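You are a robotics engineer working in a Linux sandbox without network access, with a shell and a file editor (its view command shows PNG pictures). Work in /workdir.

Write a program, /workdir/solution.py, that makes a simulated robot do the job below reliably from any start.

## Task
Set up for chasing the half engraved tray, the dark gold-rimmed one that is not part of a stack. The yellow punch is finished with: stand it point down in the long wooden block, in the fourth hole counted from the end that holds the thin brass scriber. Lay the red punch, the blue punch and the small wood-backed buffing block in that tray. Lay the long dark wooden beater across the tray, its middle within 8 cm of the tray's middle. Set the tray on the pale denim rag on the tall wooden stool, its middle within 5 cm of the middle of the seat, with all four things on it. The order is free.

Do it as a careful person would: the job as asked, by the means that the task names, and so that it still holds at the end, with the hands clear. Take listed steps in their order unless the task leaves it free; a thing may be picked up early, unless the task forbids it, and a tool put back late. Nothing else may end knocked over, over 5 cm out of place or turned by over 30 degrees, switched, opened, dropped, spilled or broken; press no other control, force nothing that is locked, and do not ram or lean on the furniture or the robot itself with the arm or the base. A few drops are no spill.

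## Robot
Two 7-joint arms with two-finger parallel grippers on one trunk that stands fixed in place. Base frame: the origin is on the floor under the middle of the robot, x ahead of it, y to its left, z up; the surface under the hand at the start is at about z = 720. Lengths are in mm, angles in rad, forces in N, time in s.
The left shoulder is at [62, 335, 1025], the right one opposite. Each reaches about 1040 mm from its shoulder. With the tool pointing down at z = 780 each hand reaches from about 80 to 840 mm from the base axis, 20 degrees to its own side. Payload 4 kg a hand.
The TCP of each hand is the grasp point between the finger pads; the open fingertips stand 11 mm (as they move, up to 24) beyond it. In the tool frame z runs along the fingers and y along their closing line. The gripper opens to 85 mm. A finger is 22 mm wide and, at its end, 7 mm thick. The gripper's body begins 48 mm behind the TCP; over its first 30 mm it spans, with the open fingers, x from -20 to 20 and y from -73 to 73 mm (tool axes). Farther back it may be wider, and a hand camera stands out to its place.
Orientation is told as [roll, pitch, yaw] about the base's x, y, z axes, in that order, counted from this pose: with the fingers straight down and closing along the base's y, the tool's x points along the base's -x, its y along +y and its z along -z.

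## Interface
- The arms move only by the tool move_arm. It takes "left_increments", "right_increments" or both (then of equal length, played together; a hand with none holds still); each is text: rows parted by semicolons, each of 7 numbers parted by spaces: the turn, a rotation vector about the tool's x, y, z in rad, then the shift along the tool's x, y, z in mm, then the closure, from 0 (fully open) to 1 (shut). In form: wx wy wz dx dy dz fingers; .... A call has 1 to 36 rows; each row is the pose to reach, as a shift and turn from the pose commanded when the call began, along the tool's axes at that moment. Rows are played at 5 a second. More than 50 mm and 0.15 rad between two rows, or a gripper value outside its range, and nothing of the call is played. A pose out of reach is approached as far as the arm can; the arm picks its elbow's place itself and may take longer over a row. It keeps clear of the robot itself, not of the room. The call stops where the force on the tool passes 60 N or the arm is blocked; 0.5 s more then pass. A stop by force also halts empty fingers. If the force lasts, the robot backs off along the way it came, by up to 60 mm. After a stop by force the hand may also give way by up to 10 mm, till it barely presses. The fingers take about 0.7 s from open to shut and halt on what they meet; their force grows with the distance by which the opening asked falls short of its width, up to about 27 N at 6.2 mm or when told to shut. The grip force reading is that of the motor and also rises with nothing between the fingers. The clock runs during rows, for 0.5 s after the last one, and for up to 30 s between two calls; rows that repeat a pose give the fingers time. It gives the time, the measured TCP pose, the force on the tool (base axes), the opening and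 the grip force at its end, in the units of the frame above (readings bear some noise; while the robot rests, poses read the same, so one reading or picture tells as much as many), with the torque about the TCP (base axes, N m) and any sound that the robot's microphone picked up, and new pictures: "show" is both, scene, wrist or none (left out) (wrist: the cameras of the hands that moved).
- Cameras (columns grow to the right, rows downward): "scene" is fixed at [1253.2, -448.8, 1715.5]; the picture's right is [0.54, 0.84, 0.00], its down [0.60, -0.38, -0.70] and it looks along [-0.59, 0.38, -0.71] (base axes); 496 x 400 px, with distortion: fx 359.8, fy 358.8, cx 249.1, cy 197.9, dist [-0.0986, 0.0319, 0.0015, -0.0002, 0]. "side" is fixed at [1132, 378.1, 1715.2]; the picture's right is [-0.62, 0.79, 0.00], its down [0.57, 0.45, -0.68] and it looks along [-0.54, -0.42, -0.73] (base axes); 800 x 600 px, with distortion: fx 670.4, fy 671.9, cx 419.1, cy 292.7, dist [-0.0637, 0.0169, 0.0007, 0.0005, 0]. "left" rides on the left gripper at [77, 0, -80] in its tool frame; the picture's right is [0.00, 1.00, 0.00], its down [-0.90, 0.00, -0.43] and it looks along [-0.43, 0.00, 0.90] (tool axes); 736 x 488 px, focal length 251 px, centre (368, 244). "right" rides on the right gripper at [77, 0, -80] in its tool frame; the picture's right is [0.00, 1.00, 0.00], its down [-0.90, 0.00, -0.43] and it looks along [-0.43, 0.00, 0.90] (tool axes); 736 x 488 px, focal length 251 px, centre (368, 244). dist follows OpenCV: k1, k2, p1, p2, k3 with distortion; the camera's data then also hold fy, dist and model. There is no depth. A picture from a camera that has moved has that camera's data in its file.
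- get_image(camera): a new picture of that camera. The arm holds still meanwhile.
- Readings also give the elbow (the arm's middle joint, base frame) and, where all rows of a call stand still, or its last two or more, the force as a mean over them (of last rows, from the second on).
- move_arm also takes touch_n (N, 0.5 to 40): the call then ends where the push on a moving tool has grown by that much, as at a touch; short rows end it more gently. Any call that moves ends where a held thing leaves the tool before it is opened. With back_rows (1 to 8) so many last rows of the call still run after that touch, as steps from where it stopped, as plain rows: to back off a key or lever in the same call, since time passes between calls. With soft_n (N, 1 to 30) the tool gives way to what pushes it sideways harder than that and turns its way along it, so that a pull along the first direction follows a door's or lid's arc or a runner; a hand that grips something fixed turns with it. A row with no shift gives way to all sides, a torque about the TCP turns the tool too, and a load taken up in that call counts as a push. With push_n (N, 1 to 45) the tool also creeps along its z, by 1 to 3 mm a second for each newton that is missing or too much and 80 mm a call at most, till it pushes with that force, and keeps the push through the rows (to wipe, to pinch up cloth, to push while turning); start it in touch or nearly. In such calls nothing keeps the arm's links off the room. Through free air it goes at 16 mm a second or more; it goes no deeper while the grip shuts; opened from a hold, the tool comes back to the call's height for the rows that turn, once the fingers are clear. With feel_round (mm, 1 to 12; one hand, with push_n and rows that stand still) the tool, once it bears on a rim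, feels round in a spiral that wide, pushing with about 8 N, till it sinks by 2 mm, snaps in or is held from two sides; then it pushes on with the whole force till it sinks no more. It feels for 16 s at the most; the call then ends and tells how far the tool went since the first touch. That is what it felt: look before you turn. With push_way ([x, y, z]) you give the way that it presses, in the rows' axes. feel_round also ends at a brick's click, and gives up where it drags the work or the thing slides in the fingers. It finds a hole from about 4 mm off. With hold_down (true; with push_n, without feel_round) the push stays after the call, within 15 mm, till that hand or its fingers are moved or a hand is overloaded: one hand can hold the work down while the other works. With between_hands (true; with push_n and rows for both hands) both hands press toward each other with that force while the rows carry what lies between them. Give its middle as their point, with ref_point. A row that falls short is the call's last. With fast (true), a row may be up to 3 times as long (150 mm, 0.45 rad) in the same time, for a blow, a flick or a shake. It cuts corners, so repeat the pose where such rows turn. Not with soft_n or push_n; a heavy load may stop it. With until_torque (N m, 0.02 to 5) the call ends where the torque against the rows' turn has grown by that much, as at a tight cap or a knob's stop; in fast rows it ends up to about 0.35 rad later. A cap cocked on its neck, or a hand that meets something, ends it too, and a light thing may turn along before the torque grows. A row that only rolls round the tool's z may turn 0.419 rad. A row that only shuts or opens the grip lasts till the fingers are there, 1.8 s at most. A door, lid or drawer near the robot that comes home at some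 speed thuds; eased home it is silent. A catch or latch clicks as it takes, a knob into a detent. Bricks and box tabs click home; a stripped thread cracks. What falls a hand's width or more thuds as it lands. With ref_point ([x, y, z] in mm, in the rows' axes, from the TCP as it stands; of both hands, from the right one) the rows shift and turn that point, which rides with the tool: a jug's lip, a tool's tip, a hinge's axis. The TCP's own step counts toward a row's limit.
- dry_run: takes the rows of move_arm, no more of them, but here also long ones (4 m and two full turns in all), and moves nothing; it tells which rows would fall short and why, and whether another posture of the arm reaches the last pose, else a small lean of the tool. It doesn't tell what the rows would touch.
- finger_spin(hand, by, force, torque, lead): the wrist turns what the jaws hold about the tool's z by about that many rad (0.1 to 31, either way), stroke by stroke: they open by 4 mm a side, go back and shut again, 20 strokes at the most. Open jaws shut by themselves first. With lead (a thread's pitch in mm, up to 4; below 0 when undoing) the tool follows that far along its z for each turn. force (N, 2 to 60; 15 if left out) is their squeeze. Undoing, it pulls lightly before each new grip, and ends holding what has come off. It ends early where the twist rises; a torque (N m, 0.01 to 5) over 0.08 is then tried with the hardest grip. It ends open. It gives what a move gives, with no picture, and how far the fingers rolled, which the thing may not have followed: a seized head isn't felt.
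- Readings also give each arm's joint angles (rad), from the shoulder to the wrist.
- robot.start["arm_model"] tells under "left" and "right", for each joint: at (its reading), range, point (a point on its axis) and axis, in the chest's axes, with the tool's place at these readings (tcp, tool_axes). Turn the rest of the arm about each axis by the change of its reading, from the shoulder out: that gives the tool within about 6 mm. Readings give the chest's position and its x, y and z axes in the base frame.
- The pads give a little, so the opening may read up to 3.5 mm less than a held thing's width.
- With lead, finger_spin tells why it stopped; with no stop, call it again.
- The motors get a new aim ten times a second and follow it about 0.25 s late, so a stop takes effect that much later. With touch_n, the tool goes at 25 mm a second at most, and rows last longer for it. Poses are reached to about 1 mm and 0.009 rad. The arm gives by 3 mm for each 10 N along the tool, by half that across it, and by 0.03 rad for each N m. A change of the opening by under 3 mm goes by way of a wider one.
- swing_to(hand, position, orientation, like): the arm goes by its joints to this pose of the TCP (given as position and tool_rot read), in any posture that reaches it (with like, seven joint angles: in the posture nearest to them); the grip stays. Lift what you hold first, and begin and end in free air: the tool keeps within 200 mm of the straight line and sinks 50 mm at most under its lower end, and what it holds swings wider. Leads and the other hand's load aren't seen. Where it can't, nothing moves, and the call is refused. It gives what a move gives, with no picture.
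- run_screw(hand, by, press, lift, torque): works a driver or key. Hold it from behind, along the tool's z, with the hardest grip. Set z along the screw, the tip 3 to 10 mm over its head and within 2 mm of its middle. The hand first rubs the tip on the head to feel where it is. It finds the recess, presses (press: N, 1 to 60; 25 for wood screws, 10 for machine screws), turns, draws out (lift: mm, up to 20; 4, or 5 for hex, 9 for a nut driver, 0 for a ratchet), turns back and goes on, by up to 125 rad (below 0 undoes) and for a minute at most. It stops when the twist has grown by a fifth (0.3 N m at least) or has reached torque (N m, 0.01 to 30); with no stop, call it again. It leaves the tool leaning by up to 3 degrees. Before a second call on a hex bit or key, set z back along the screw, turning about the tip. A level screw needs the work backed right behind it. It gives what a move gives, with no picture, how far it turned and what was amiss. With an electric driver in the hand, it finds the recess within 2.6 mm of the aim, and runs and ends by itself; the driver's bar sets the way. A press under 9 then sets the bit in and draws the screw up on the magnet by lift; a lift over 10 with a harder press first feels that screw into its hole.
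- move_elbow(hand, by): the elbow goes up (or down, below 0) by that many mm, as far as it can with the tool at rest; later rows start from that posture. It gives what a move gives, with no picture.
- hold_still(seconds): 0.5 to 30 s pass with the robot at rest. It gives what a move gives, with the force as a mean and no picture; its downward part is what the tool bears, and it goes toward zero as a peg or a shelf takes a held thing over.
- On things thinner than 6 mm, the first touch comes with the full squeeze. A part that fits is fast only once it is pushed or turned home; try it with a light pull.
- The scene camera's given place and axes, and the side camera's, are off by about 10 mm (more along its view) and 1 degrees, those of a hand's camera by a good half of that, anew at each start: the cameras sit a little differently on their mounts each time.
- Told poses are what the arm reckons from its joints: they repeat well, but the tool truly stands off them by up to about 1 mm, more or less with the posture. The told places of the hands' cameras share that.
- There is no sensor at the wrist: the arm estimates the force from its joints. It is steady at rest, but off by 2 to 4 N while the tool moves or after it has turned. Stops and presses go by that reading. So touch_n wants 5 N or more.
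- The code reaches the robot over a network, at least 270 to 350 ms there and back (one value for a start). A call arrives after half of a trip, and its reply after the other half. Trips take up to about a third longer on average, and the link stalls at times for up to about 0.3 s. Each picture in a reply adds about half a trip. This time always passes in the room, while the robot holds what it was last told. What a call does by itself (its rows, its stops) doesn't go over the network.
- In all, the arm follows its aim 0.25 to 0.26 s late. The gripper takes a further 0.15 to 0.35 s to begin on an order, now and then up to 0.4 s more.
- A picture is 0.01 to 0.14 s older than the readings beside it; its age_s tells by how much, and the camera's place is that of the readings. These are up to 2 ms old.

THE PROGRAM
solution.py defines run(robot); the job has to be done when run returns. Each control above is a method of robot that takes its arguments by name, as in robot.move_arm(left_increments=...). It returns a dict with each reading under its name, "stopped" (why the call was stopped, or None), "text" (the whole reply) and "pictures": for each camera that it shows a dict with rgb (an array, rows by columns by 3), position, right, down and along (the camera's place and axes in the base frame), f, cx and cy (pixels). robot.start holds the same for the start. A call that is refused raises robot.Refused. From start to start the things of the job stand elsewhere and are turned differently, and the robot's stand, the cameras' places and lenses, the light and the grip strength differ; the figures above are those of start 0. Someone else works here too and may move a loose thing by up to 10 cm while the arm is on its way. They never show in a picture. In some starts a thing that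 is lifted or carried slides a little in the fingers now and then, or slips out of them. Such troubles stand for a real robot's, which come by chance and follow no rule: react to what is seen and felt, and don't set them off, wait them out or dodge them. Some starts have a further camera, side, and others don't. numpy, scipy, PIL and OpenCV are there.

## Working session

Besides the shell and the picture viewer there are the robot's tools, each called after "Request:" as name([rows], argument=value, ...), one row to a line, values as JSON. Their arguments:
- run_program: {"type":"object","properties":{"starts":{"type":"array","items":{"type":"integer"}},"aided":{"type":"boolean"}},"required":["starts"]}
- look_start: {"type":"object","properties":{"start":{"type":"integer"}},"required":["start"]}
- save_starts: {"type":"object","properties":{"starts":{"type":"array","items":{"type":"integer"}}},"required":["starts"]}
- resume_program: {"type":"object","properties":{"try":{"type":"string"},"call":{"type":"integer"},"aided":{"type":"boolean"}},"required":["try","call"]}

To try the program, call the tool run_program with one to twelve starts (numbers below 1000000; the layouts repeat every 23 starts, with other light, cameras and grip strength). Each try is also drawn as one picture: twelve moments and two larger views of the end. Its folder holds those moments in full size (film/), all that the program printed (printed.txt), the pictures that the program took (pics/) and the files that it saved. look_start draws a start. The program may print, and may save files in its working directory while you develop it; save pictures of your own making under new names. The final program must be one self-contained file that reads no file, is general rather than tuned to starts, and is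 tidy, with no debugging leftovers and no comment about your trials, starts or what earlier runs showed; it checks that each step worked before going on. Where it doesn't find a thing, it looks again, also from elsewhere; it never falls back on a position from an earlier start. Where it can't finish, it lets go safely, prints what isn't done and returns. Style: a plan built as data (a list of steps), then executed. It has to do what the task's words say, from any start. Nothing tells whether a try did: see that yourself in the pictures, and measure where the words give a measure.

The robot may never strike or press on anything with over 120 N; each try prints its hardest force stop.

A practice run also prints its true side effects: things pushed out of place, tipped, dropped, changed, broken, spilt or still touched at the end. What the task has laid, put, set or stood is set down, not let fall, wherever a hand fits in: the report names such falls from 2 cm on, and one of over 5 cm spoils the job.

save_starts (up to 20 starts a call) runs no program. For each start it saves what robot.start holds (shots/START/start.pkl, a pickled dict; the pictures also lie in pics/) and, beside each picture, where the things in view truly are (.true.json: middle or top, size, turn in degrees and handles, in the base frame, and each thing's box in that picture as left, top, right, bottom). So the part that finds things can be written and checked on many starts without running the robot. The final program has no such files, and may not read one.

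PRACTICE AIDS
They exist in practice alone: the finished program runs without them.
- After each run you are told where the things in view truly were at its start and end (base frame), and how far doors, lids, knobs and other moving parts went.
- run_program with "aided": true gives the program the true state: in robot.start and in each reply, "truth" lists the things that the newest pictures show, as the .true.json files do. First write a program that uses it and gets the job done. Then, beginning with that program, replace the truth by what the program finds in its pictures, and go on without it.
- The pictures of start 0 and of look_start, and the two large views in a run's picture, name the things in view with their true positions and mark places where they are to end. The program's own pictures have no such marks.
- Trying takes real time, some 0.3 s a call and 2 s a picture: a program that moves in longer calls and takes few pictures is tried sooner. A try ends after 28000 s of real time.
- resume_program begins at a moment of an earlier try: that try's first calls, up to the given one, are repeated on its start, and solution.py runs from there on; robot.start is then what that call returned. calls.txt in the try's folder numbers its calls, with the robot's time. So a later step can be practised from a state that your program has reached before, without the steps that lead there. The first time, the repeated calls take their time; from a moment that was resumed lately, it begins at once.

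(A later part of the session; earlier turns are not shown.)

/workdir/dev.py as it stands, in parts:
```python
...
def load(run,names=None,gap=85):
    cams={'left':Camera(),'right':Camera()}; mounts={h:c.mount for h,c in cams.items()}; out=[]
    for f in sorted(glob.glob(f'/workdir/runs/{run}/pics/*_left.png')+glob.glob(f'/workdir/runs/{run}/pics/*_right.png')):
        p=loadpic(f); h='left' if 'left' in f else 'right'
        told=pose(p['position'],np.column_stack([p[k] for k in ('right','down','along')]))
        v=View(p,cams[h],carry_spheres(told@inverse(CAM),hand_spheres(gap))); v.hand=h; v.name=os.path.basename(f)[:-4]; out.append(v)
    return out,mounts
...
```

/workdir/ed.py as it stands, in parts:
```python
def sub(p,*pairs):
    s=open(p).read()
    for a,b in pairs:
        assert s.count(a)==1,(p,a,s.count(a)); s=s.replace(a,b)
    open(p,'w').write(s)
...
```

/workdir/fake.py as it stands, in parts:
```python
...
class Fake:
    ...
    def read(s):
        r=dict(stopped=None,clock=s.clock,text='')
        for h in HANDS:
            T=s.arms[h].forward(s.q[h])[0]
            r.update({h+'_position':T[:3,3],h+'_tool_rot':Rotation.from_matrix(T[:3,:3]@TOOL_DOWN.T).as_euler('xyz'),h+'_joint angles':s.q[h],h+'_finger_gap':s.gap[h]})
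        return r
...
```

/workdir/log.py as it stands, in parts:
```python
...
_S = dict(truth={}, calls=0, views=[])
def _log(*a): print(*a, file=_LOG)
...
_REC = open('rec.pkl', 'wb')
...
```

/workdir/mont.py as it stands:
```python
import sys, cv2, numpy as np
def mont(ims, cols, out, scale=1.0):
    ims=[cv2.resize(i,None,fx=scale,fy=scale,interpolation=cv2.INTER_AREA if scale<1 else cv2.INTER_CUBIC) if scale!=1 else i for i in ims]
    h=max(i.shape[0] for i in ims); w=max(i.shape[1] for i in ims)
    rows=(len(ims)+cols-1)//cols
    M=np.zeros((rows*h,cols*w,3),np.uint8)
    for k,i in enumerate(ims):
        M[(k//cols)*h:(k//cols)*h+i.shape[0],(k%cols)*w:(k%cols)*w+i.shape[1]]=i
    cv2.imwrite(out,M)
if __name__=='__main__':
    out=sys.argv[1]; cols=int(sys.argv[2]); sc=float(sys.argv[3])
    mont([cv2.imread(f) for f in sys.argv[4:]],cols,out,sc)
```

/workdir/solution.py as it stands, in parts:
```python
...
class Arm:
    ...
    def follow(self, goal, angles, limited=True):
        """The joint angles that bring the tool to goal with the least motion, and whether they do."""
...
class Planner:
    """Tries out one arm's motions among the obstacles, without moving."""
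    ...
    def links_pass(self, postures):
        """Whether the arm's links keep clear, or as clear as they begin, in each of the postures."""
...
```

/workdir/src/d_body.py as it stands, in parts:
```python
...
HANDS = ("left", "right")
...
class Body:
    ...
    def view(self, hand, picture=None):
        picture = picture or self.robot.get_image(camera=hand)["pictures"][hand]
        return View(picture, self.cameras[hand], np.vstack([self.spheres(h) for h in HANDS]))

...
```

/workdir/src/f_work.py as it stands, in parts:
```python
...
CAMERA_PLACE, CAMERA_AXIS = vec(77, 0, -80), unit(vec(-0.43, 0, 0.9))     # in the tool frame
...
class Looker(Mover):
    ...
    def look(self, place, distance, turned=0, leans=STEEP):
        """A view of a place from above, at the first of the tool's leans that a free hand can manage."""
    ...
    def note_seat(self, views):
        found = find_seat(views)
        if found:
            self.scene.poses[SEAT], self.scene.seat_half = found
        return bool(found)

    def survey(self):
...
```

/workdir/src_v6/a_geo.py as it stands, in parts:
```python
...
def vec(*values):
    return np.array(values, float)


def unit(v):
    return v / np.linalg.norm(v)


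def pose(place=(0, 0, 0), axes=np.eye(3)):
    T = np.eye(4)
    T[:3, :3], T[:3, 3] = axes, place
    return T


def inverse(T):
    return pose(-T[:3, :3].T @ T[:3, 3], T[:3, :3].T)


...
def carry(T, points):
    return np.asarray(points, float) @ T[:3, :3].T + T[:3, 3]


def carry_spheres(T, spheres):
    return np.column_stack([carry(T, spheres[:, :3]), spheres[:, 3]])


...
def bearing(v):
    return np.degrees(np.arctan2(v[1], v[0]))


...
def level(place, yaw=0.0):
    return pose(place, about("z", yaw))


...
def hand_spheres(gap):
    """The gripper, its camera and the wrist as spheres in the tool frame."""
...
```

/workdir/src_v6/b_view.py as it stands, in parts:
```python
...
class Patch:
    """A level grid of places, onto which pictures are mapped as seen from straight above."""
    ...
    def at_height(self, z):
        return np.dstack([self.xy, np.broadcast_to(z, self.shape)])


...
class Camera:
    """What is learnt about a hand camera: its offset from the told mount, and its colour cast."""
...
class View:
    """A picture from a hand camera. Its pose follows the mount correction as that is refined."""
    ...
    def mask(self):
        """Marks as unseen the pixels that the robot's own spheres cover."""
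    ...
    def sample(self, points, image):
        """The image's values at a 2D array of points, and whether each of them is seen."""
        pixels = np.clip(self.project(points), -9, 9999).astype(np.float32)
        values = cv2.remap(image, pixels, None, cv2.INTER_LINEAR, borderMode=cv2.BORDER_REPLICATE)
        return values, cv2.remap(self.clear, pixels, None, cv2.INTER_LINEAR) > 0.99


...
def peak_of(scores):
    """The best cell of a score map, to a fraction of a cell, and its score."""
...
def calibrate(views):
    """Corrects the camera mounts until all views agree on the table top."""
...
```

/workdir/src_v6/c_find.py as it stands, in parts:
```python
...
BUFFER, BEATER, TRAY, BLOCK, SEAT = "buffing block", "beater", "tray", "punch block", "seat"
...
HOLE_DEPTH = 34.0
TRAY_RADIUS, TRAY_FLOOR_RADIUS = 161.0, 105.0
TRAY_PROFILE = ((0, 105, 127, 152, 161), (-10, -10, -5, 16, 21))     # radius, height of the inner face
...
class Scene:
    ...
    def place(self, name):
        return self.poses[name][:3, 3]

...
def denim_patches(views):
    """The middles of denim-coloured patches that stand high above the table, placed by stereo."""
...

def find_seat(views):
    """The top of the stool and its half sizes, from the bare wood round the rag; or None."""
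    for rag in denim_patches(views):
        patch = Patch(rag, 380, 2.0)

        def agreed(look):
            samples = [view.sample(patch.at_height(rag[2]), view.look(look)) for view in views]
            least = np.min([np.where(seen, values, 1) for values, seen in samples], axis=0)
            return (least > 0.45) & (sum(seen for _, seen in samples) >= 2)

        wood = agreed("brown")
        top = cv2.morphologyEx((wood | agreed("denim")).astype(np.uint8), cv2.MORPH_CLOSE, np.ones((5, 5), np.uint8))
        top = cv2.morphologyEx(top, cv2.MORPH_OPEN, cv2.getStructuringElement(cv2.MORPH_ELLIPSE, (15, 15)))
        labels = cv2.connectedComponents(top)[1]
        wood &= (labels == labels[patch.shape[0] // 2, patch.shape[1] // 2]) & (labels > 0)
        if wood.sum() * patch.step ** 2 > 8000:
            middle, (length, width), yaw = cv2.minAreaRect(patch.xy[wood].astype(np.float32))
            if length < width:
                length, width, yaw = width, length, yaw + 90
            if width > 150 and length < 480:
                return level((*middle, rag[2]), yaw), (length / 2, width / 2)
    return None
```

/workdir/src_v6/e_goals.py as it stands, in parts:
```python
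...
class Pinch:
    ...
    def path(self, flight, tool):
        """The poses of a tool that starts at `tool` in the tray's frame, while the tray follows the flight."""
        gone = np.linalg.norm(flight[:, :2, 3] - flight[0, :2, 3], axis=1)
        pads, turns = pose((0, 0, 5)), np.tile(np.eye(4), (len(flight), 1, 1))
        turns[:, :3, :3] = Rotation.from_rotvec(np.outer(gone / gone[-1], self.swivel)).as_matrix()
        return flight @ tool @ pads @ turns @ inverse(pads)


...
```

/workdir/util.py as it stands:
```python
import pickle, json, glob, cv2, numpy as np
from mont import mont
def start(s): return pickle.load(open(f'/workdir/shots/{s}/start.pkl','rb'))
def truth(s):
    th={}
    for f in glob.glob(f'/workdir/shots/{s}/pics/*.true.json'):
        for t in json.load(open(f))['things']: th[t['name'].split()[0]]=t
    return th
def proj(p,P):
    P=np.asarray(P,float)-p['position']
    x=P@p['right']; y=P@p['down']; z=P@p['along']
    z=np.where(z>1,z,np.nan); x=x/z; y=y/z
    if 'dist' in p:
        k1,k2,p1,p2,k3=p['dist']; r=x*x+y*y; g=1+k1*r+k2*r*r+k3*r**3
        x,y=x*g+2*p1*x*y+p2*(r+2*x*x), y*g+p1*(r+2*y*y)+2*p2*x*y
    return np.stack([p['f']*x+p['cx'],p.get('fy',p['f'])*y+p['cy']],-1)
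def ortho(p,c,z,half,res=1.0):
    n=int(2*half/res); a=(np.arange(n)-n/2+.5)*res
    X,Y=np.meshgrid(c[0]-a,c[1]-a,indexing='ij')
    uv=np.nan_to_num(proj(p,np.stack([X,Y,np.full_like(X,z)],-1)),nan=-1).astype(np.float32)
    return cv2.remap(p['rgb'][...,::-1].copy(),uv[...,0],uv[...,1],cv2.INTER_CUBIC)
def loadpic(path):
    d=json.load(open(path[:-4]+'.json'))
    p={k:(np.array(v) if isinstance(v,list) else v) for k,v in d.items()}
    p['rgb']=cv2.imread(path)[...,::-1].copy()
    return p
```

```bash
cd /workdir; cat > t45.py <<'EOF'
# replay of the seat finding from the pictures of any run
import glob, sys, time, pickle, os
exec(''.join(open(f).read() for f in sorted(glob.glob('/workdir/src/[a-f]_*.py'))))
from util import loadpic, truth
np.set_printoptions(precision=1,suppress=True,linewidth=170)
CAM=pose(CAMERA_PLACE,np.column_stack([(0,1,0),unit(vec(-0.9,0,-0.43)),CAMERA_AXIS]))
def survey_views(run,n=8):
    fs=sorted(glob.glob(f'runs/{run}/pics/*_left.png')+glob.glob(f'runs/{run}/pics/*_right.png'))[:n]
    cams={h:Camera() for h in HANDS}; vs=[]
    for f in fs:
        p=loadpic(f); h='left' if 'left' in f else 'right'
        T=pose(p['position'],np.column_stack([p[k] for k in ('right','down','along')]))@inverse(CAM)
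        vs.append(View(p,cams[h],carry_spheres(T,hand_spheres(85.))))
    cf=f'/tmp/cal_{run}.pkl'
    if os.path.exists(cf):
        for h,m in pickle.load(open(cf,'rb')).items(): cams[h].mount[:]=m
        for v in vs: v.mask()
    else:
        calibrate(vs); pickle.dump({h:c.mount for h,c in cams.items()},open(cf,'wb'))
    return vs
def seat_truth(run):
    C=vec(*truth(int(run.split('start')[1])%23)['half']['centre']); return vec(C[0]+415,C[1]+232,1076)
if __name__=='__main__':
    for run in sys.argv[1:]:
        vs=survey_views(run); out=[]
        for some in (vs[:6],vs):
            r=find_seat(some[::-1]); out.append('none' if r is None else '%s yaw %.0f half %s'%(r[0][:3,3]-seat_truth(run),bearing(r[0][:3,0])%180,vec(*r[1])))
        print(run,*out,sep=' | ',flush=True)
EOF
cd runs; R=$(ls -d 027* 030* 033* 034* 036*); cd ..; (python t45.py $(echo "$R" | sed -n '1~2p') > /tmp/s1.txt & python t45.py $(echo "$R" | sed -n '2~2p') > /tmp/s2.txt; wait); sort /tmp/s1.txt /tmp/s2.txt
```

```text
027_start207 | [-17.1   2.8  -5. ] yaw 38 half [195.6 128.6] | [-10.9  -8.7  -2. ] yaw 38 half [192.2 112.3]
027_start209 | [-17.9   5.2  -2. ] yaw 34 half [186.6 127.1] | [-10.3  -3.9  -2. ] yaw 34 half [187.1 116.3]
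027_start212 | [-17.4   6.3  -3.5] yaw 34 half [188.9 126.6] | [-10.7  -2.6  -2.5] yaw 35 half [188.5 116.3]
027_start215 | [-17.4   2.9  -3.5] yaw 33 half [188.7 128.3] | [-9.2 -6.2 -4. ] yaw 35 half [189.2 119.3]
027_start216 | [-7.5 -7.8 -2. ] yaw 44 half [201.7 126.8] | [ -9.5 -14.4  -0.5] yaw 37 half [195.8 115. ]
027_start220 | [-12.6 -16.8  -2.5] yaw 37 half [198.5 112.8] | [-10.  -15.4  -2.5] yaw 37 half [195.3 113.2]
030_start301 | [-17.3   5.3  -2. ] yaw 33 half [186.9 129.1] | [-10.4  -4.9  -0.5] yaw 34 half [185.5 116.8]
030_start302 | [-7.6 -7.3 -2.5] yaw 42 half [201.6 123.1] | [-10.2 -11.8   0. ] yaw 38 half [198.2 113.5]
030_start303 | [-10.1  -4.2  -1.5] yaw 42 half [200.5 125.2] | [ -8.9 -10.4  -1. ] yaw 38 half [197.5 114.3]
030_start304 | [-37.6  35.8  -5. ] yaw 33 half [187.7 164.8] | [-8.7 -6.  -5. ] yaw 35 half [187.8 114.7]
033_start401 | [-10.7  -7.8  -1.5] yaw 44 half [206.8 127. ] | [-19.3 -11.1   0. ] yaw 34 half [198.3 115.9]
033_start402 | [-11.5  -3.4  -2.5] yaw 38 half [193.4 121.1] | [-9.6 -7.2 -1. ] yaw 36 half [190.2 112.1]
033_start403 | [-19.6   4.4  -4. ] yaw 38 half [194.6 129.9] | [-13.2  -6.7  -0.5] yaw 38 half [191.4 112.5]
033_start405 | [-12.7   0.   -3.5] yaw 39 half [194.4 126.2] | [-9.6 -9.5 -2. ] yaw 37 half [192.1 112.7]
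033_start407 | [-12.7  -6.7  -3. ] yaw 41 half [199.9 124.3] | [-10.9 -13.1  -1.5] yaw 38 half [195.9 113.6]
033_start409 | [-13.1  -7.   -2.5] yaw 45 half [203.6 128.7] | [-16.  -15.8  -2.5] yaw 37 half [201.2 115. ]
034_start411 | [-10.4 -16.   -3. ] yaw 38 half [200.7 114.4] | [ -7.8 -13.4  -2. ] yaw 38 half [195.9 113.6]
034_start413 | [-12.1  -8.9  -2. ] yaw 41 half [199.8 124. ] | [-10.9 -14.2  -1.5] yaw 38 half [197.1 114. ]
034_start417 | [-12.   -6.4  -4. ] yaw 41 half [199.2 124.9] | [-12.4 -13.4  -2.5] yaw 38 half [197.2 113.5]
034_start418 | [-11.1  -8.2  -2. ] yaw 42 half [198.9 122.1] | [-12.7 -14.4  -1.5] yaw 38 half [197.1 113. ]
034_start420 | [-10.4  -6.   -3.5] yaw 48 half [208.2 134.7] | [-8.5 -8.9 -2.5] yaw 37 half [192.9 119.9]
034_start421 | [-9.  -6.7 -2.5] yaw 38 half [192.8 115.2] | [-9.  -7.2 -1.5] yaw 37 half [190.8 112.2]
036_start417 | [-12.2  -6.7  -3. ] yaw 42 half [198.3 123.2] | [-12.5 -13.5  -2.5] yaw 38 half [195.8 113.7]
036_start506 | [-12.9   2.4  -3.5] yaw 39 half [193.8 130. ] | [-7.7 -9.1 -1.5] yaw 37 half [192.1 114.4]
036_start508 | [-14.9   5.5  -2.5] yaw 34 half [188.  126.1] | [-11.1  -1.6  -0.5] yaw 35 half [186.9 114.3]
036_start509 | [-18.1   2.8  -2. ] yaw 41 half [200.5 139.6] | [ -8.9 -12.3  -0.5] yaw 39 half [197.7 117.2]
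036_start512 | none | [ -5.4 -40.9  -2. ] yaw 38 half [209.9 138.1]
036_start519 | [ -9.9 -11.5  -4.5] yaw 40 half [199.4 118.5] | [ -9.6 -12.   -3.5] yaw 38 half [194.8 113.7]
```

```bash
cd /workdir; cat > t46.py <<'EOF'
from t45 import *
rows=[]
for run in sys.argv[1:]:
    vs=survey_views(run)[::-1]; S=seat_truth(run); rags=list(itertools.islice(denim_patches(vs),3)); print(run,[r-S for r in rags])
    rag=rags[0]; patch=Patch(S,300,2.0); ims=[]
    def agreed(look):
        samples = [view.sample(patch.at_height(rag[2]), view.look(look)) for view in vs]
        least = np.min([np.where(seen, values, 1) for values, seen in samples], axis=0)
        return (least > 0.45) & (sum(seen for _, seen in samples) >= 2)
    cov=[(v.sample(patch.at_height(rag[2]),v.grey)[1][100:200,100:200].mean(),i) for i,v in enumerate(vs)]
    for _,i in sorted(cov,reverse=True)[:3]:
        im,seen=vs[i].sample(patch.at_height(rag[2]),vs[i].rgb); im=im.copy(); im[~seen]*=0.3; ims.append(np.clip(im[...,::-1],0,255).astype(np.uint8))
    m=np.zeros(patch.shape+(3,),np.uint8); m[agreed('brown')]=(0,100,200); m[agreed('denim')]=(255,150,0); ims.append(m)
    rows.append(np.hstack([cv2.circle(np.ascontiguousarray(i[::-1,::-1]),(150,150),2,(0,0,255),-1) for i in ims]))
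cv2.imwrite('v/x.png',np.vstack(rows))
EOF
python t46.py 036_start512 036_start508 036_start509 033_start401
```

```text
036_start512 [array([-52.5, -58.7,  -2. ]), array([-48.5, -33.7,  -2.5]), array([-103.8,  -30. ,   -6. ])]
036_start508 [array([-45.4, -53.3,  -0.5]), array([-169.4,  181.6,  207.5]), array([ 198.2, -523.7,   50.5])]
036_start509 [array([-49.4, -56.5,  -0.5]), array([-158.6,  203.3,  173. ]), array([ 223.2, -505.5,   47. ])]
033_start401 [array([-52.3, -55.1,   0. ]), array([ 277.5, -551.7,   19.5]), array([-48.3, -68.4,  -1.5])]
```

View /workdir/v/x.png

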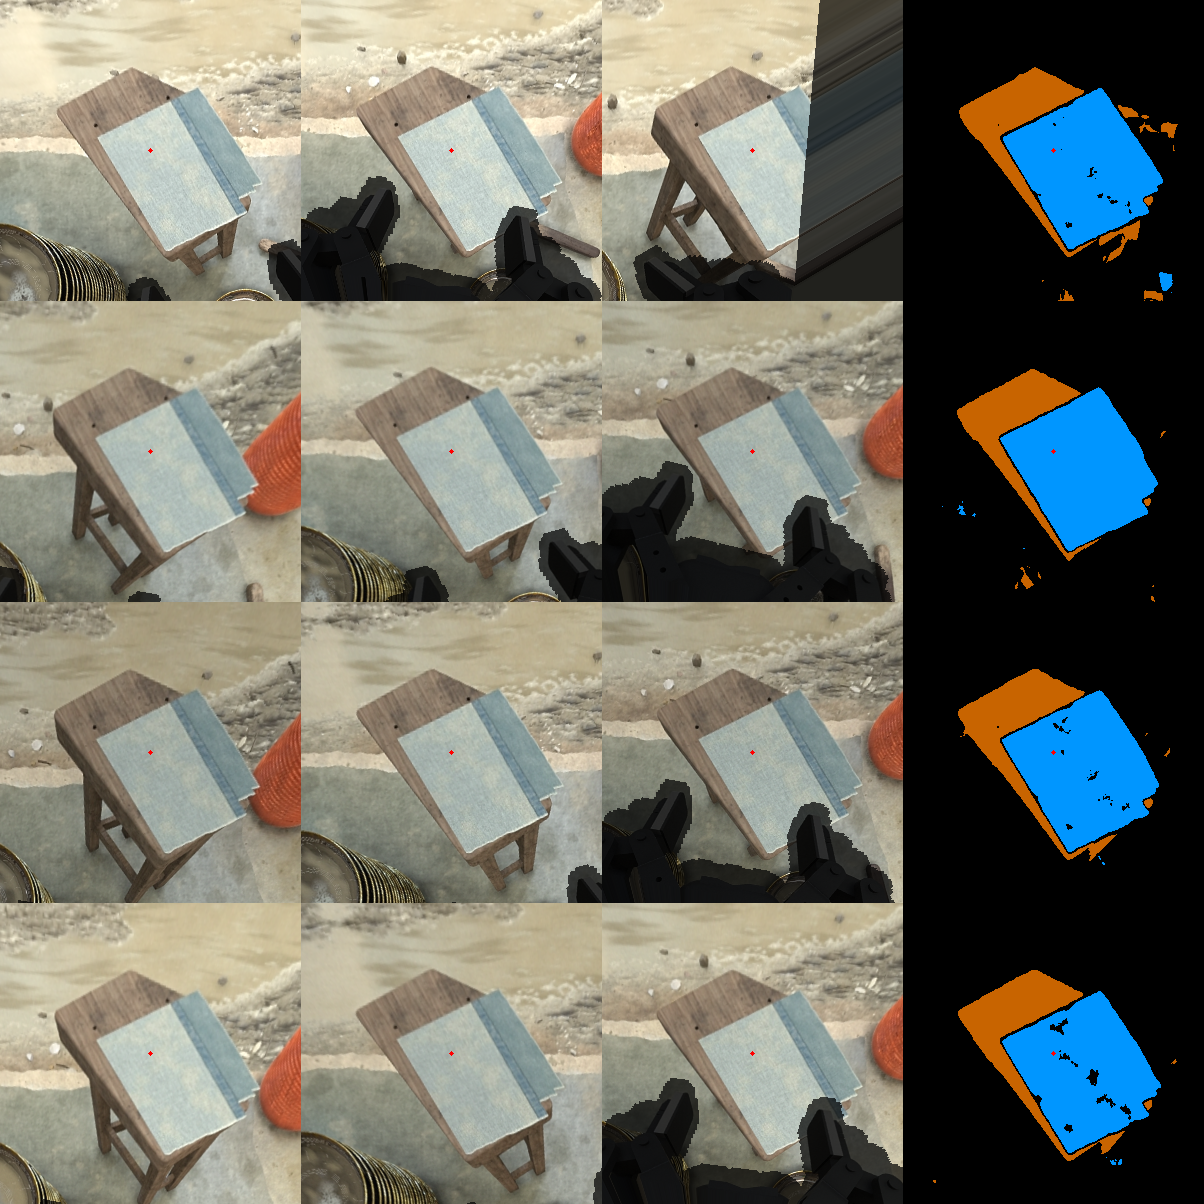

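```bash
cd /workdir; python -c "
from util import truth
for n in (0,6): print(truth(n).get('seat'))"; grep -n "seat_half" src/*.py fake.py log.py rp.py sab.py; grep -n "^def carry\|^def level\|^def heading" -A5 src/a_geo.py; sed -n 1,30p src/a_geo.py
```

```text
{'name': 'seat of the work stool', 'top': [945.0, 132.0, 1076.0], 'size': [220.0, 220.0], 'yaw': -90.0}
{'name': 'seat of the work stool', 'top': [895.0, 182.0, 1076.0], 'size': [220.0, 220.0], 'yaw': -90.0}
src/c_find.py:164:        self.seat_half = None       # half of the seat's length and width
src/c_find.py:190:                T, half = self.poses[support], (*self.seat_half, 0) if support == SEAT else KINDS[support].half
src/c_find.py:221:                found[name] = box_distance(shifted(T, -400 * UP), (*np.add(self.seat_half, (20, 60)), 400))
src/f_work.py:245:            self.scene.poses[SEAT], self.scene.seat_half = found
fake.py:40:    sc.seat_half=(190,115); sc.stacks=[vec(C[0]+133,C[1]+625,1010)]; sc.block_read=True; sc.bare=C
log.py:48:_wrap(Looker, 'survey', after=lambda s, r: _log('SURVEY seat %s %s stacks %s tools %d mounts %s' % (s.scene.poses.get(SEAT, np.eye(4))[:3, 3], np.array(s.scene.seat_half or 0), s.scene.stacks, len(s.scene.tools), [c.mount * (1, 1, 1, 1e3, 1e3, 1e3) for c in s.body.cameras.values()])))
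50:def carry(T, points):
51-    return np.asarray(points, float) @ T[:3, :3].T + T[:3, 3]
52-
53-
54:def carry_spheres(T, spheres):
55-    return np.column_stack([carry(T, spheres[:, :3]), spheres[:, 3]])
56-
57-
58-def turn(rotation_vector):
59-    return cv2.Rodrigues(np.asarray(rotation_vector, float))[0]
--
70:def heading(degrees):
71-    return vec(np.cos(np.radians(degrees)), np.sin(np.radians(degrees)), 0)
72-
73-
74-def bearing(v):
75-    return np.degrees(np.arctan2(v[1], v[0]))
--
82:def level(place, yaw=0.0):
83-    return pose(place, about("z", yaw))
84-
85-
86-def leaning(yaw, lean):
87-    """Tool axes that lean from straight down toward the bearing yaw, where the camera is too."""
"""Sets up for chasing a tray: puts the yellow punch away, lays the other tools in and across the tray,
and carries the tray to the stool with both hands.

The job is the list PLAN at the end of this file. Each step names a thing and a goal; a goal gives the poses that
would meet it and tells from the hand cameras' pictures whether it is met. A step is taken up again for as long as
a look shows that it is not done, so that slips and things that were moved are made good.
"""

import collections
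import contextlib
import functools
import itertools
from dataclasses import dataclass, field, replace

import cv2
import numpy as np
from scipy import ndimage, optimize
from scipy.spatial import cKDTree
from scipy.spatial.transform import Rotation

# ------------------------------------------------------------------ geometry
# A pose is a 4 x 4 matrix in the base frame. Lengths are in mm, named angles in degrees.

UP = np.array([0.0, 0.0, 1.0])
TOOL_DOWN = np.diag([-1.0, 1.0, -1.0])


def vec(*values):
    return np.array(values, float)
```

```bash
cd /workdir; cat > e15.py <<'EOF'
from ed import *
s=open(C).read(); i=s.index('def find_seat(views):')
open(C,'w').write(s[:i]+'''def find_seat(views):
    """The top of the stool, as the oblong that holds the most bare wood and otherwise only the rag; or None."""
    for rag in denim_patches(views):
        patch = Patch(rag, 380, 3.0)
        places = patch.at_height(rag[2])

        def agreed(look):
            samples = [view.sample(places, view.look(look)) for view in views]
            least = np.min([np.where(seen, values, 1) for values, seen in samples], axis=0)
            return (least > 0.45) & (sum(seen for _, seen in samples) >= 2)

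        wood = agreed("brown")
        top = ndimage.binary_fill_holes(ndimage.binary_closing(wood | agreed("denim"), np.ones((3, 3))))
        worth = (wood - 1.0 * ~top) * patch.step ** 2

        def fit(yaw):
            oblong = (np.abs(carry(inverse(level(rag, yaw)), places)[..., :2]) < SEAT_HALF).all(axis=-1)
            cell, score = peak_of(cv2.filter2D(worth, -1, 1.0 * oblong, borderType=cv2.BORDER_CONSTANT))
            return score, level((*patch.place(cell), rag[2]), yaw)

        score, T = max(map(fit, range(0, 180, 3)), key=lambda found: found[0])
        if score > 8000:
            return T
    return None


''')
sub(C,('        self.seat_half = None       # half of the seat\'s length and width\n',''),
 ('(*self.seat_half, 0)','(*SEAT_HALF, 0)'),('np.add(self.seat_half, (20, 60))','np.add(SEAT_HALF, (25, 60))'),
 ('TRAY_RADIUS, TRAY_FLOOR_RADIUS =','SEAT_HALF = (188.0, 112.0)\nTRAY_RADIUS, TRAY_FLOOR_RADIUS ='))
sub(F,('''        found = find_seat(views)
        if found:
            self.scene.poses[SEAT], self.scene.seat_half = found
        return bool(found)
''','''        T = find_seat(views)
        if T is not None:
            self.scene.poses[SEAT] = T
        return T is not None
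'''))
sub('log.py',('np.array(s.scene.seat_half or 0)','0'))
sub('t45.py',("'%s yaw %.0f half %s'%(r[0][:3,3]-seat_truth(run),bearing(r[0][:3,0])%180,vec(*r[1]))","'%s yaw %.0f sc %.0f t %.1f'%(r[:3,3]-seat_truth(run),bearing(r[:3,0])%180,SC[-1],time.time()-t0)"),("r=find_seat","t0=time.time(); r=find_seat"),
 ("''.join(open(f).read() for f in sorted(glob.glob('/workdir/src/[a-f]_*.py')))","''.join(open(f).read() for f in sorted(glob.glob('/workdir/src/[a-f]_*.py'))).replace('        if score > 8000','        SC.append(score)\\n        if score > 8000')"),("from util","SC=[]\nfrom util"))
EOF
python e15.py; tail -c 200 src_v6/c_find.py | od -c | tail -3
cd runs; R=$(ls -d 027* 030* 033* 034* 036*); cd ..; (python t45.py $(echo "$R" | sed -n '1~2p') > /tmp/s1.txt & python t45.py $(echo "$R" | sed -n '2~2p') > /tmp/s2.txt; wait); sort /tmp/s1.txt /tmp/s2.txt
```

```text
0000260       /       2   )  \n                   r   e   t   u   r   n
0000300       N   o   n   e  \n  \n  \n
0000310
027_start207 | [-13.4  -8.8  -5. ] yaw 39 sc 22374 t 0.7 | [-12.3 -10.4  -2. ] yaw 39 sc 20016 t 0.8
027_start209 | [-8.5 -7.5 -2. ] yaw 39 sc 19089 t 0.8 | [-7.4 -9.1 -2. ] yaw 36 sc 18846 t 0.9
027_start212 | [-8.1 -6.1 -3.5] yaw 39 sc 20619 t 0.7 | [-7.5 -7.1 -2.5] yaw 39 sc 19728 t 0.8
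027_start215 | [ -7.7 -10.9  -3.5] yaw 36 sc 20502 t 0.8 | [ -7.2 -11.6  -4. ] yaw 36 sc 20430 t 0.8
027_start216 | [-13.  -14.4  -2. ] yaw 39 sc 20394 t 0.8 | [ -8.5 -13.5  -0.5] yaw 36 sc 17604 t 0.8
027_start220 | [-14.3 -17.1  -2.5] yaw 39 sc 19845 t 1.6 | [-11.5 -15.8  -2.5] yaw 36 sc 18054 t 0.8
030_start301 | [-4.8 -9.2 -2. ] yaw 39 sc 18936 t 0.8 | [ -5.8 -11.   -0.5] yaw 39 sc 17568 t 0.8
030_start302 | [-13.3 -12.3  -2.5] yaw 39 sc 22545 t 0.8 | [-13.2 -14.    0. ] yaw 39 sc 19863 t 0.8
030_start303 | [-13.9 -10.9  -1.5] yaw 39 sc 22653 t 0.9 | [-11.6 -10.9  -1. ] yaw 39 sc 20736 t 1.1
030_start304 | [-8.8 -6.  -5. ] yaw 39 sc 20664 t 0.8 | [-9.6 -9.3 -5. ] yaw 36 sc 19773 t 0.9
033_start401 | [-15.7 -13.6  -1.5] yaw 39 sc 23211 t 0.7 | [ -9.9 -11.    0. ] yaw 36 sc 20457 t 0.8
033_start402 | [ -9.1 -11.6  -2.5] yaw 39 sc 20430 t 0.8 | [ -7.8 -11.8  -1. ] yaw 39 sc 18153 t 1.4
033_start403 | [-15.3  -6.6  -4. ] yaw 39 sc 22878 t 0.7 | [-15.   -7.8  -0.5] yaw 39 sc 19377 t 1.2
033_start405 | [-12.5  -9.2  -3.5] yaw 39 sc 21861 t 0.8 | [-12.3 -11.3  -2. ] yaw 36 sc 19818 t 0.8
033_start407 | [-15.7 -13.6  -3. ] yaw 39 sc 22707 t 0.7 | [-14.  -14.5  -1.5] yaw 39 sc 20016 t 0.7
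033_start409 | [-17.1 -12.9  -2.5] yaw 39 sc 23013 t 0.7 | [-14.4 -13.5  -2.5] yaw 39 sc 21933 t 0.8
034_start411 | [-12.9 -15.6  -3. ] yaw 39 sc 21420 t 1.7 | [ -9.8 -13.3  -2. ] yaw 36 sc 19755 t 1.4
034_start413 | [-15.7 -15.1  -2. ] yaw 39 sc 21996 t 0.7 | [-13.2 -15.4  -1.5] yaw 36 sc 19899 t 0.8
034_start417 | [-16.6 -13.1  -4. ] yaw 39 sc 22275 t 0.7 | [-13.9 -14.6  -2.5] yaw 39 sc 19719 t 1.3
034_start418 | [-16.1 -14.2  -2. ] yaw 39 sc 21474 t 0.7 | [-13.3 -15.3  -1.5] yaw 39 sc 19242 t 0.8
034_start420 | [-10.9 -12.   -3.5] yaw 39 sc 22671 t 1.0 | [ -9.3 -12.8  -2.5] yaw 39 sc 20934 t 0.9
034_start421 | [-10.3 -10.2  -2.5] yaw 39 sc 20385 t 1.7 | [-10.6 -11.3  -1.5] yaw 36 sc 18306 t 2.0
036_start417 | [-17.1 -13.6  -3. ] yaw 39 sc 21924 t 0.8 | [-14.1 -14.1  -2.5] yaw 39 sc 19710 t 1.4
036_start506 | [-11.3  -7.3  -3.5] yaw 39 sc 22734 t 0.8 | [-10.4  -8.9  -1.5] yaw 39 sc 20142 t 0.7
036_start508 | [-6.2 -5.5 -2.5] yaw 39 sc 19422 t 0.7 | [-7.2 -7.3 -0.5] yaw 39 sc 17928 t 0.8
036_start509 | [-14.7 -12.4  -2. ] yaw 39 sc 23670 t 0.7 | [-11.9 -11.2  -0.5] yaw 39 sc 21204 t 0.7
036_start512 | none | [-14.3 -16.   -2. ] yaw 36 sc 19071 t 0.7
036_start519 | [-14.7 -14.3  -4.5] yaw 39 sc 21582 t 0.7 | [-11.1 -12.6  -3.5] yaw 36 sc 19125 t 0.8
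```

```bash
cd /workdir; python - <<'EOF'
import glob,json
for r in sorted(glob.glob('runs/036*')):
    fs=sorted(glob.glob(r+'/pics/*_left.json')+glob.glob(r+'/pics/*_right.json'))[2:8]
    print(r,[(f.split('/')[-1][:5],[round(x) for x in json.load(open(f))['position']]) for f in fs])
EOF
head -16 runs/036_start512/calls.txt; cat log.py
```

```text
runs/036_start417 [('002_r', [381, -375, 1232]), ('005_l', [400, 187, 1300]), ('007_l', [528, 302, 1410]), ('010_l', [589, 37, 1409]), ('013_l', [734, 213, 1391]), ('015_l', [528, 247, 1030])]
runs/036_start506 [('002_r', [380, -376, 1232]), ('005_l', [400, 185, 1301]), ('007_l', [530, 301, 1410]), ('010_l', [591, 38, 1410]), ('013_l', [734, 180, 1393]), ('015_l', [530, 196, 1031])]
runs/036_start508 [('002_r', [380, -376, 1232]), ('005_l', [402, 186, 1300]), ('007_l', [529, 302, 1409]), ('010_l', [590, 36, 1409]), ('013_l', [685, 185, 1393]), ('015_l', [483, 199, 1029])]
runs/036_start509 [('002_r', [380, -376, 1232]), ('005_l', [401, 185, 1300]), ('007_l', [528, 302, 1411]), ('010_l', [588, 36, 1409]), ('013_l', [726, 220, 1394]), ('015_l', [531, 247, 1030])]
runs/036_start512 [('002_r', [381, -376, 1232]), ('005_l', [401, 185, 1300]), ('008_l', [590, 38, 1410]), ('011_l', [426, 429, 1357]), ('015_l', [502, 469, 1428]), ('018_l', [676, 205, 1395])]
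runs/036_start519 [('002_r', [379, -375, 1229]), ('005_l', [399, 184, 1301]), ('007_l', [527, 301, 1410]), ('010_l', [589, 37, 1410]), ('013_l', [682, 247, 1392]), ('015_l', [478, 296, 1030])]
1 3.9 s move_arm
2 4.2 s get_image
3 8.4 s move_arm
4 8.7 s get_image
5 14.2 s move_arm
6 14.5 s get_image
7 22.0 s move_arm
8 22.3 s get_image
9 29.5 s move_arm
10 32.1 s move_arm
11 32.4 s get_image
12 39.9 s move_arm
13 40.1 s get_image
14 46.6 s move_arm
15 46.9 s get_image
16 55.2 s move_arm


# ---- development logging (not part of the final program)
import time as _time, pickle as _pickle
np.set_printoptions(precision=1, suppress=True, linewidth=200)
_LOG = open('log.txt', 'w', buffering=1)
_KEY = {YELLOW: 'yellow', RED: 'red', BLUE: 'blue', BUFFER: 'felt', BEATER: 'wooden', TRAY: 'half'}
_S = dict(truth={}, calls=0, views=[])
def _log(*a): print(*a, file=_LOG)
def _truth(r):
    T = r.get('truth')
    if T:
        T = T['things'] if isinstance(T, dict) else T
        _S['truth'] = {t['name'].split()[0]: t for t in T}
class _Spy:
    def __init__(s, robot): s.r = robot; s.start = robot.start; s.Refused = robot.Refused; _truth(robot.start)
    def get_image(s, **kw):
        r = s.r.get_image(**kw); _S['calls'] += 1; _truth(r)
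        _log('  #%d pic %s' % (_S['calls'], kw['camera']), *['%s%s/%s/%s' % (k[:3], np.array(t['centre']), t.get('yaw'), t.get('tilt')) for k, t in _S['truth'].items() if 'centre' in t and k in _KEY.values()]); return r
    def __getattr__(s, name):
        def call(**kw):
            r = getattr(s.r, name)(**kw); _S['calls'] += 1
            extra = [l for l in r['text'].split('\n') if l and not l.startswith(('clock', 'left_', 'right_', 'chest'))]
            for h in [kw['hand']] if 'hand' in kw else [h for h in HANDS if h + '_increments' in kw]:
              _log('  #%d %s t=%.0f %s n=%d%s p=%s F=%s gap=%.1f gf=%.0f q=%s %s' % (_S['calls'], name[:4], r['clock'], h[0], kw.get(h + '_increments', '').count(';') + 1, ' touch' if 'touch_n' in kw else '', np.array(r[h + '_position']), np.array(r[h + '_wrist_force']), r[h + '_finger_gap'], r[h + '_finger_force'], ' '.join('%.2f' % v for v in r[h + '_joint angles']), ' | '.join(e[:90] for e in extra)))
            return r
        return call
def _wrap(cls, name, before=None, after=None):
    f = getattr(cls, name)
    def g(s, *a, **k):
        if before: before(s, *a, **k)
        try: r = f(s, *a, **k)
        except Setback as e:
            if name in ('perform', 'survey', 'empty_hands'): _log('SETBACK', e)
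            raise
        if after: after(s, r, *a, **k)
        return r
    setattr(cls, name, g)
_find = find
def find(scene, name, *a):
    r = _find(scene, name, *a); find.score = r.score if r else 0; return r
def _spot(s, r, name, views, near, reach, *a, **k):
    T = s.scene.poses.get(name); t = _S['truth'].get(_KEY.get(name))
    e = ''
    if r and t and len(views) == 1: e = 'err=%s yaw %.0f' % (T[:3, 3] - t['centre'], (bearing(T[:3, 0]) - t['yaw'] + 90) % 180 - 90 if name in (RED, BUFFER, BEATER) else 0)
    _log('    spot %s %s %.2f %s %s %s' % ('block' if name == BLOCK else name[:6], 'ok' if r else 'MISSING', find.score, T[:3, 3] if r else '', ('standing' if standing(T) else '%.0f' % bearing(T[:3, 0])) if r else '', e))
_wrap(Looker, 'spot', after=_spot)
_wrap(Looker, 'survey', after=lambda s, r: _log('SURVEY seat %s %s stacks %s tools %d mounts %s' % (s.scene.poses.get(SEAT, np.eye(4))[:3, 3], 0, s.scene.stacks, len(s.scene.tools), [c.mount * (1, 1, 1, 1e3, 1e3, 1e3) for c in s.body.cameras.values()])))
_wrap(Worker, 'perform', before=lambda s, n, g: _log('STEP', n, 'cpu=%.0f' % _time.process_time()))
_wrap(Worker, 'empty_hands')
_wrap(Worker, 'close_on', after=lambda s, r, h, T, g: _log('  CLOSE', g.name, r, 'tool-grasp', s.body.tool(h)[:3, 3] - (T @ g.tool)[:3, 3], 'z', s.body.tool(h)[:3, 2] * 100))
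_wrap(Worker, 'lower', after=lambda s, r, *a: _log('  LOWER %.1f' % r))
_wrap(Worker, 'carry_to', after=lambda s, r, *a: _log('  AIM', r[:3, 3], '%.0f' % bearing(r[:3, 0])))
_wrap(Worker, 'insert', after=lambda s, r, h, aim: _log('  INSERT', r, s.body.tool(h)[:3, 3] - (aim @ s.body.loads[h].grip.tool)[:3, 3]))
def _travel(s, paths):
    _S['q'] = {}
    for hand, path in paths.items():
        q = s.body.angles(hand)
        for T in path: q, _ = s.body.arms[hand].follow(T, q)
        _S['q'][hand] = q
_wrap(Mover, 'travel', before=_travel, after=lambda s, r, p: _log('  TRAVEL qdiff', *['%.2f' % np.abs(q - s.body.angles(h)).max() for h, q in _S['q'].items()]))
def _pd(p):
    T = p.grip.tool; side = bearing(T[:3, 3]); L = about('z', -side) @ T[:3, :3]
    return 'side%.0f/sk%.0f/sw%.0f' % (side, np.degrees(np.arcsin(-L[1, 2])), np.degrees(np.linalg.norm(p.swivel)))
_wrap(Porter, 'plan_carrying', after=lambda s, r, g: _log('  CARRYPLAN', r and (r[0][:3, 3], '%.0f' % bearing(r[0][:3, 0]), [_pd(p) for p, _ in r[1].values()])))
_REC = open('rec.pkl', 'wb')
def _view(s, r, hand, picture=None):
    r.index = len(_S['views']); _S['views'].append(1)
    _pickle.dump(('view', dict(index=r.index, hand=hand, blockers=r.blockers.astype(np.float32), truth=dict(_S['truth']), colour=r.camera.table_colour)), _REC); _REC.flush()
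_wrap(Body, 'view', after=_view)
def _pre(s, name, views, near, reach, *a, **k):
    c = s.scene
    _pickle.dump(('spot', dict(name=name, views=[v.index for v in views], near=near, reach=reach, mounts={h: k.mount.copy() for h, k in s.body.cameras.items()},
        halves={n: k.half for n, k in c.kinds.items()}, scene={k: v for k, v in vars(c).items() if k != 'kinds'})), _REC); _REC.flush()
_wrap(Looker, 'spot', before=_pre)
_run = run
def run(robot):
    _run(_Spy(robot)); _log('END cpu=%.0f' % _time.process_time())
```

```bash
cd /workdir; cat > log2.py <<'EOF'
_trace = Planner.trace
def _tr(s, path, angles):
    r = _trace(s, path, angles)
    who = sys._getframe(1).f_code.co_name
    if r is None and (who in ('travel', 'fly') or _S['calls'] < 12):
        qs, why = [angles], 'links/wavers'
        for T in path:
            q, ok = s.arm.follow(T, qs[-1]); qs.append(q)
            if not ok: why = 'reach'; break
        st = np.abs(np.diff(qs, axis=0)).max()
        _log('  VETO', who, why, 'n', len(qs), len(path), 'step %.2f' % st, 'links', s.links_pass(qs), 'q0', *['%.2f' % v for v in angles], 'q1', *['%.2f' % v for v in qs[-1]])
        _pickle.dump(('veto', dict(who=who, path=path, angles=angles, shoulder=s.arm.shoulder)), _REC); _REC.flush()
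    return r
import sys
Planner.trace = _tr
EOF
cat src/[a-f]_*.py log.py log2.py > solution.py
```

```text
(no output)
```

Request:
run_program(starts=[506,508,512], aided=true)

```text
start 506: the program ran to its end; ended at 425 s after 145 calls; force stops 0; side effects: none; picture: runs/037_start506/film.png
truly, at the start (base frame, mm): yellow dot punch middle [502.0, -100.0, 737.0], turned -90.0 degrees; third hole from the left in the punch block top [530.0, 220.0, 728.0], turned -90.0 degrees; red scale punch middle [342.0, 120.0, 726.0], turned 0.0 degrees; half engraved tray middle [530.0, -100.0, 741.0], turned -90.0 degrees; blue ring punch middle [530.0, 260.0, 776.0], turned -90.0 degrees; felt buffing block middle [299.0, 220.0, 737.0], turned 85.0 degrees; wooden beater middle [564.0, -487.0, 735.0], turned 177.0 degrees; seat of the work stool top [945.0, 132.0, 1076.0], turned -90.0 degrees
truly, at the end (base frame, mm): yellow dot punch middle [527.0, 216.0, 776.0], turned 111.0 degrees; third hole from the left in the punch block top [529.0, 219.0, 728.0], turned -90.0 degrees; red scale punch middle [930.0, 82.0, 1092.0], turned -11.0 degrees; half engraved tray middle [935.0, 123.0, 1096.0], turned -90.0 degrees; blue ring punch middle [924.0, 36.0, 1093.0], turned -100.0 degrees; felt buffing block middle [949.0, 195.0, 1103.0], turned -11.0 degrees; wooden beater middle [935.0, 125.0, 1129.0], turned 170.0 degrees; seat of the work stool top [945.0, 132.0, 1076.0], turned -90.0 degrees; knotted plastic bag middle [384.0, 495.0, 740.0]; plain tray middle [672.0, 537.0, 952.0], turned 36.0 degrees; plain tray middle [677.0, 550.0, 974.0], turned -162.0 degrees; plain tray middle [675.0, 544.0, 963.0], turned -72.0 degrees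; plain tray middle [670.0, 535.0, 941.0], turned -90.0 degrees; plain tray middle [667.0, 533.0, 930.0], turned 36.0 degrees; plain tray middle [667.0, 530.0, 918.0], turned 72.0 degrees; plain tray middle [666.0, 531.0, 907.0], turned 144.0 degrees
Setback: the left arm could not follow the tray from the posture that it is in.
Done.

start 508: the program ran to its end; ended at 461 s after 150 calls; force stops 0; side effects: none; picture: runs/037_start508/film.png
truly, at the start (base frame, mm): yellow dot punch middle [452.0, -100.0, 737.0], turned -90.0 degrees; third hole from the left in the punch block top [480.0, 220.0, 728.0], turned -90.0 degrees; red scale punch middle [292.0, 120.0, 726.0], turned 0.0 degrees; half engraved tray middle [480.0, -100.0, 741.0], turned -90.0 degrees; blue ring punch middle [480.0, 260.0, 776.0], turned -90.0 degrees; felt buffing block middle [277.0, 204.0, 737.0], turned 123.0 degrees; wooden beater middle [563.0, -476.0, 735.0], turned 6.0 degrees; seat of the work stool top [895.0, 132.0, 1076.0], turned -90.0 degrees
truly, at the end (base frame, mm): yellow dot punch middle [477.0, 217.0, 776.0], turned 126.0 degrees; third hole from the left in the punch block top [479.0, 219.0, 728.0], turned -90.0 degrees; red scale punch middle [885.0, 82.0, 1092.0], turned 3.0 degrees; half engraved tray middle [890.0, 122.0, 1096.0], turned -90.0 degrees; blue ring punch middle [875.0, 37.0, 1092.0], turned 78.0 degrees; felt buffing block middle [906.0, 193.0, 1103.0], turned 168.0 degrees; wooden beater middle [895.0, 124.0, 1130.0], turned -12.0 degrees; seat of the work stool top [895.0, 132.0, 1076.0], turned -90.0 degrees; plain tray middle [627.0, 550.0, 974.0], turned -162.0 degrees; plain tray middle [625.0, 544.0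, 963.0], turned -72.0 degrees; plain tray middle [622.0, 537.0, 952.0], turned 36.0 degrees; plain tray middle [620.0, 535.0, 941.0], turned -90.0 degrees; plain tray middle [617.0, 533.0, 930.0], turned 36.0 degrees; plain tray middle [617.0, 530.0, 918.0], turned 72.0 degrees; plain tray middle [616.0, 531.0, 907.0], turned 144.0 degrees; plain tray middle [616.0, 529.0, 896.0], turned 72.0 degrees
Setback: the left arm cannot go on from the posture that it has taken.
Setback: the right arm could not follow the tray from the posture that it is in.
Done.

start 512: the program ran to its end; ended at 461 s after 159 calls; force stops 0; side effects: none; picture: runs/037_start512/film.png
truly, at the start (base frame, mm): yellow dot punch middle [452.0, -50.0, 737.0], turned -90.0 degrees; third hole from the left in the punch block top [480.0, 270.0, 728.0], turned -90.0 degrees; red scale punch middle [292.0, 170.0, 726.0], turned 0.0 degrees; half engraved tray middle [480.0, -50.0, 741.0], turned -90.0 degrees; blue ring punch middle [480.0, 310.0, 776.0], turned -90.0 degrees; felt buffing block middle [262.0, 279.0, 737.0], turned 87.0 degrees; wooden beater middle [762.0, -275.0, 735.0], turned 68.0 degrees; seat of the work stool top [895.0, 182.0, 1076.0], turned -90.0 degrees
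truly, at the end (base frame, mm): yellow dot punch middle [476.0, 265.0, 776.0], turned 111.0 degrees; third hole from the left in the punch block top [479.0, 268.0, 728.0], turned -90.0 degrees; red scale punch middle [885.0, 125.0, 1092.0], turned -7.0 degrees; half engraved tray middle [890.0, 167.0, 1096.0], turned -91.0 degrees; blue ring punch middle [916.0, 75.0, 1093.0], turned 85.0 degrees; felt buffing block middle [900.0, 240.0, 1103.0], turned 172.0 degrees; wooden beater middle [892.0, 170.0, 1130.0], turned -8.0 degrees; seat of the work stool top [895.0, 182.0, 1076.0], turned -90.0 degrees; plain tray middle [622.0, 587.0, 952.0], turned 36.0 degrees; plain tray middle [625.0, 594.0, 963.0], turned -72.0 degrees; plain tray middle [627.0, 600.0, 974.0], turned -162.0 degrees; plain tray middle [620.0, 585.0, 941.0], turned -90.0 degrees; plain tray middle [617.0, 583.0, 930.0], turned 36.0 degrees; plain tray middle [617.0, 580.0, 918.0], turned 72.0 degrees; plain tray middle [616.0, 581.0, 907.0], turned 144.0 degrees; knotted plastic bag middle [334.0, 545.0, 740.0]
Setback: the red punch is no longer in the left hand.
Done.
```

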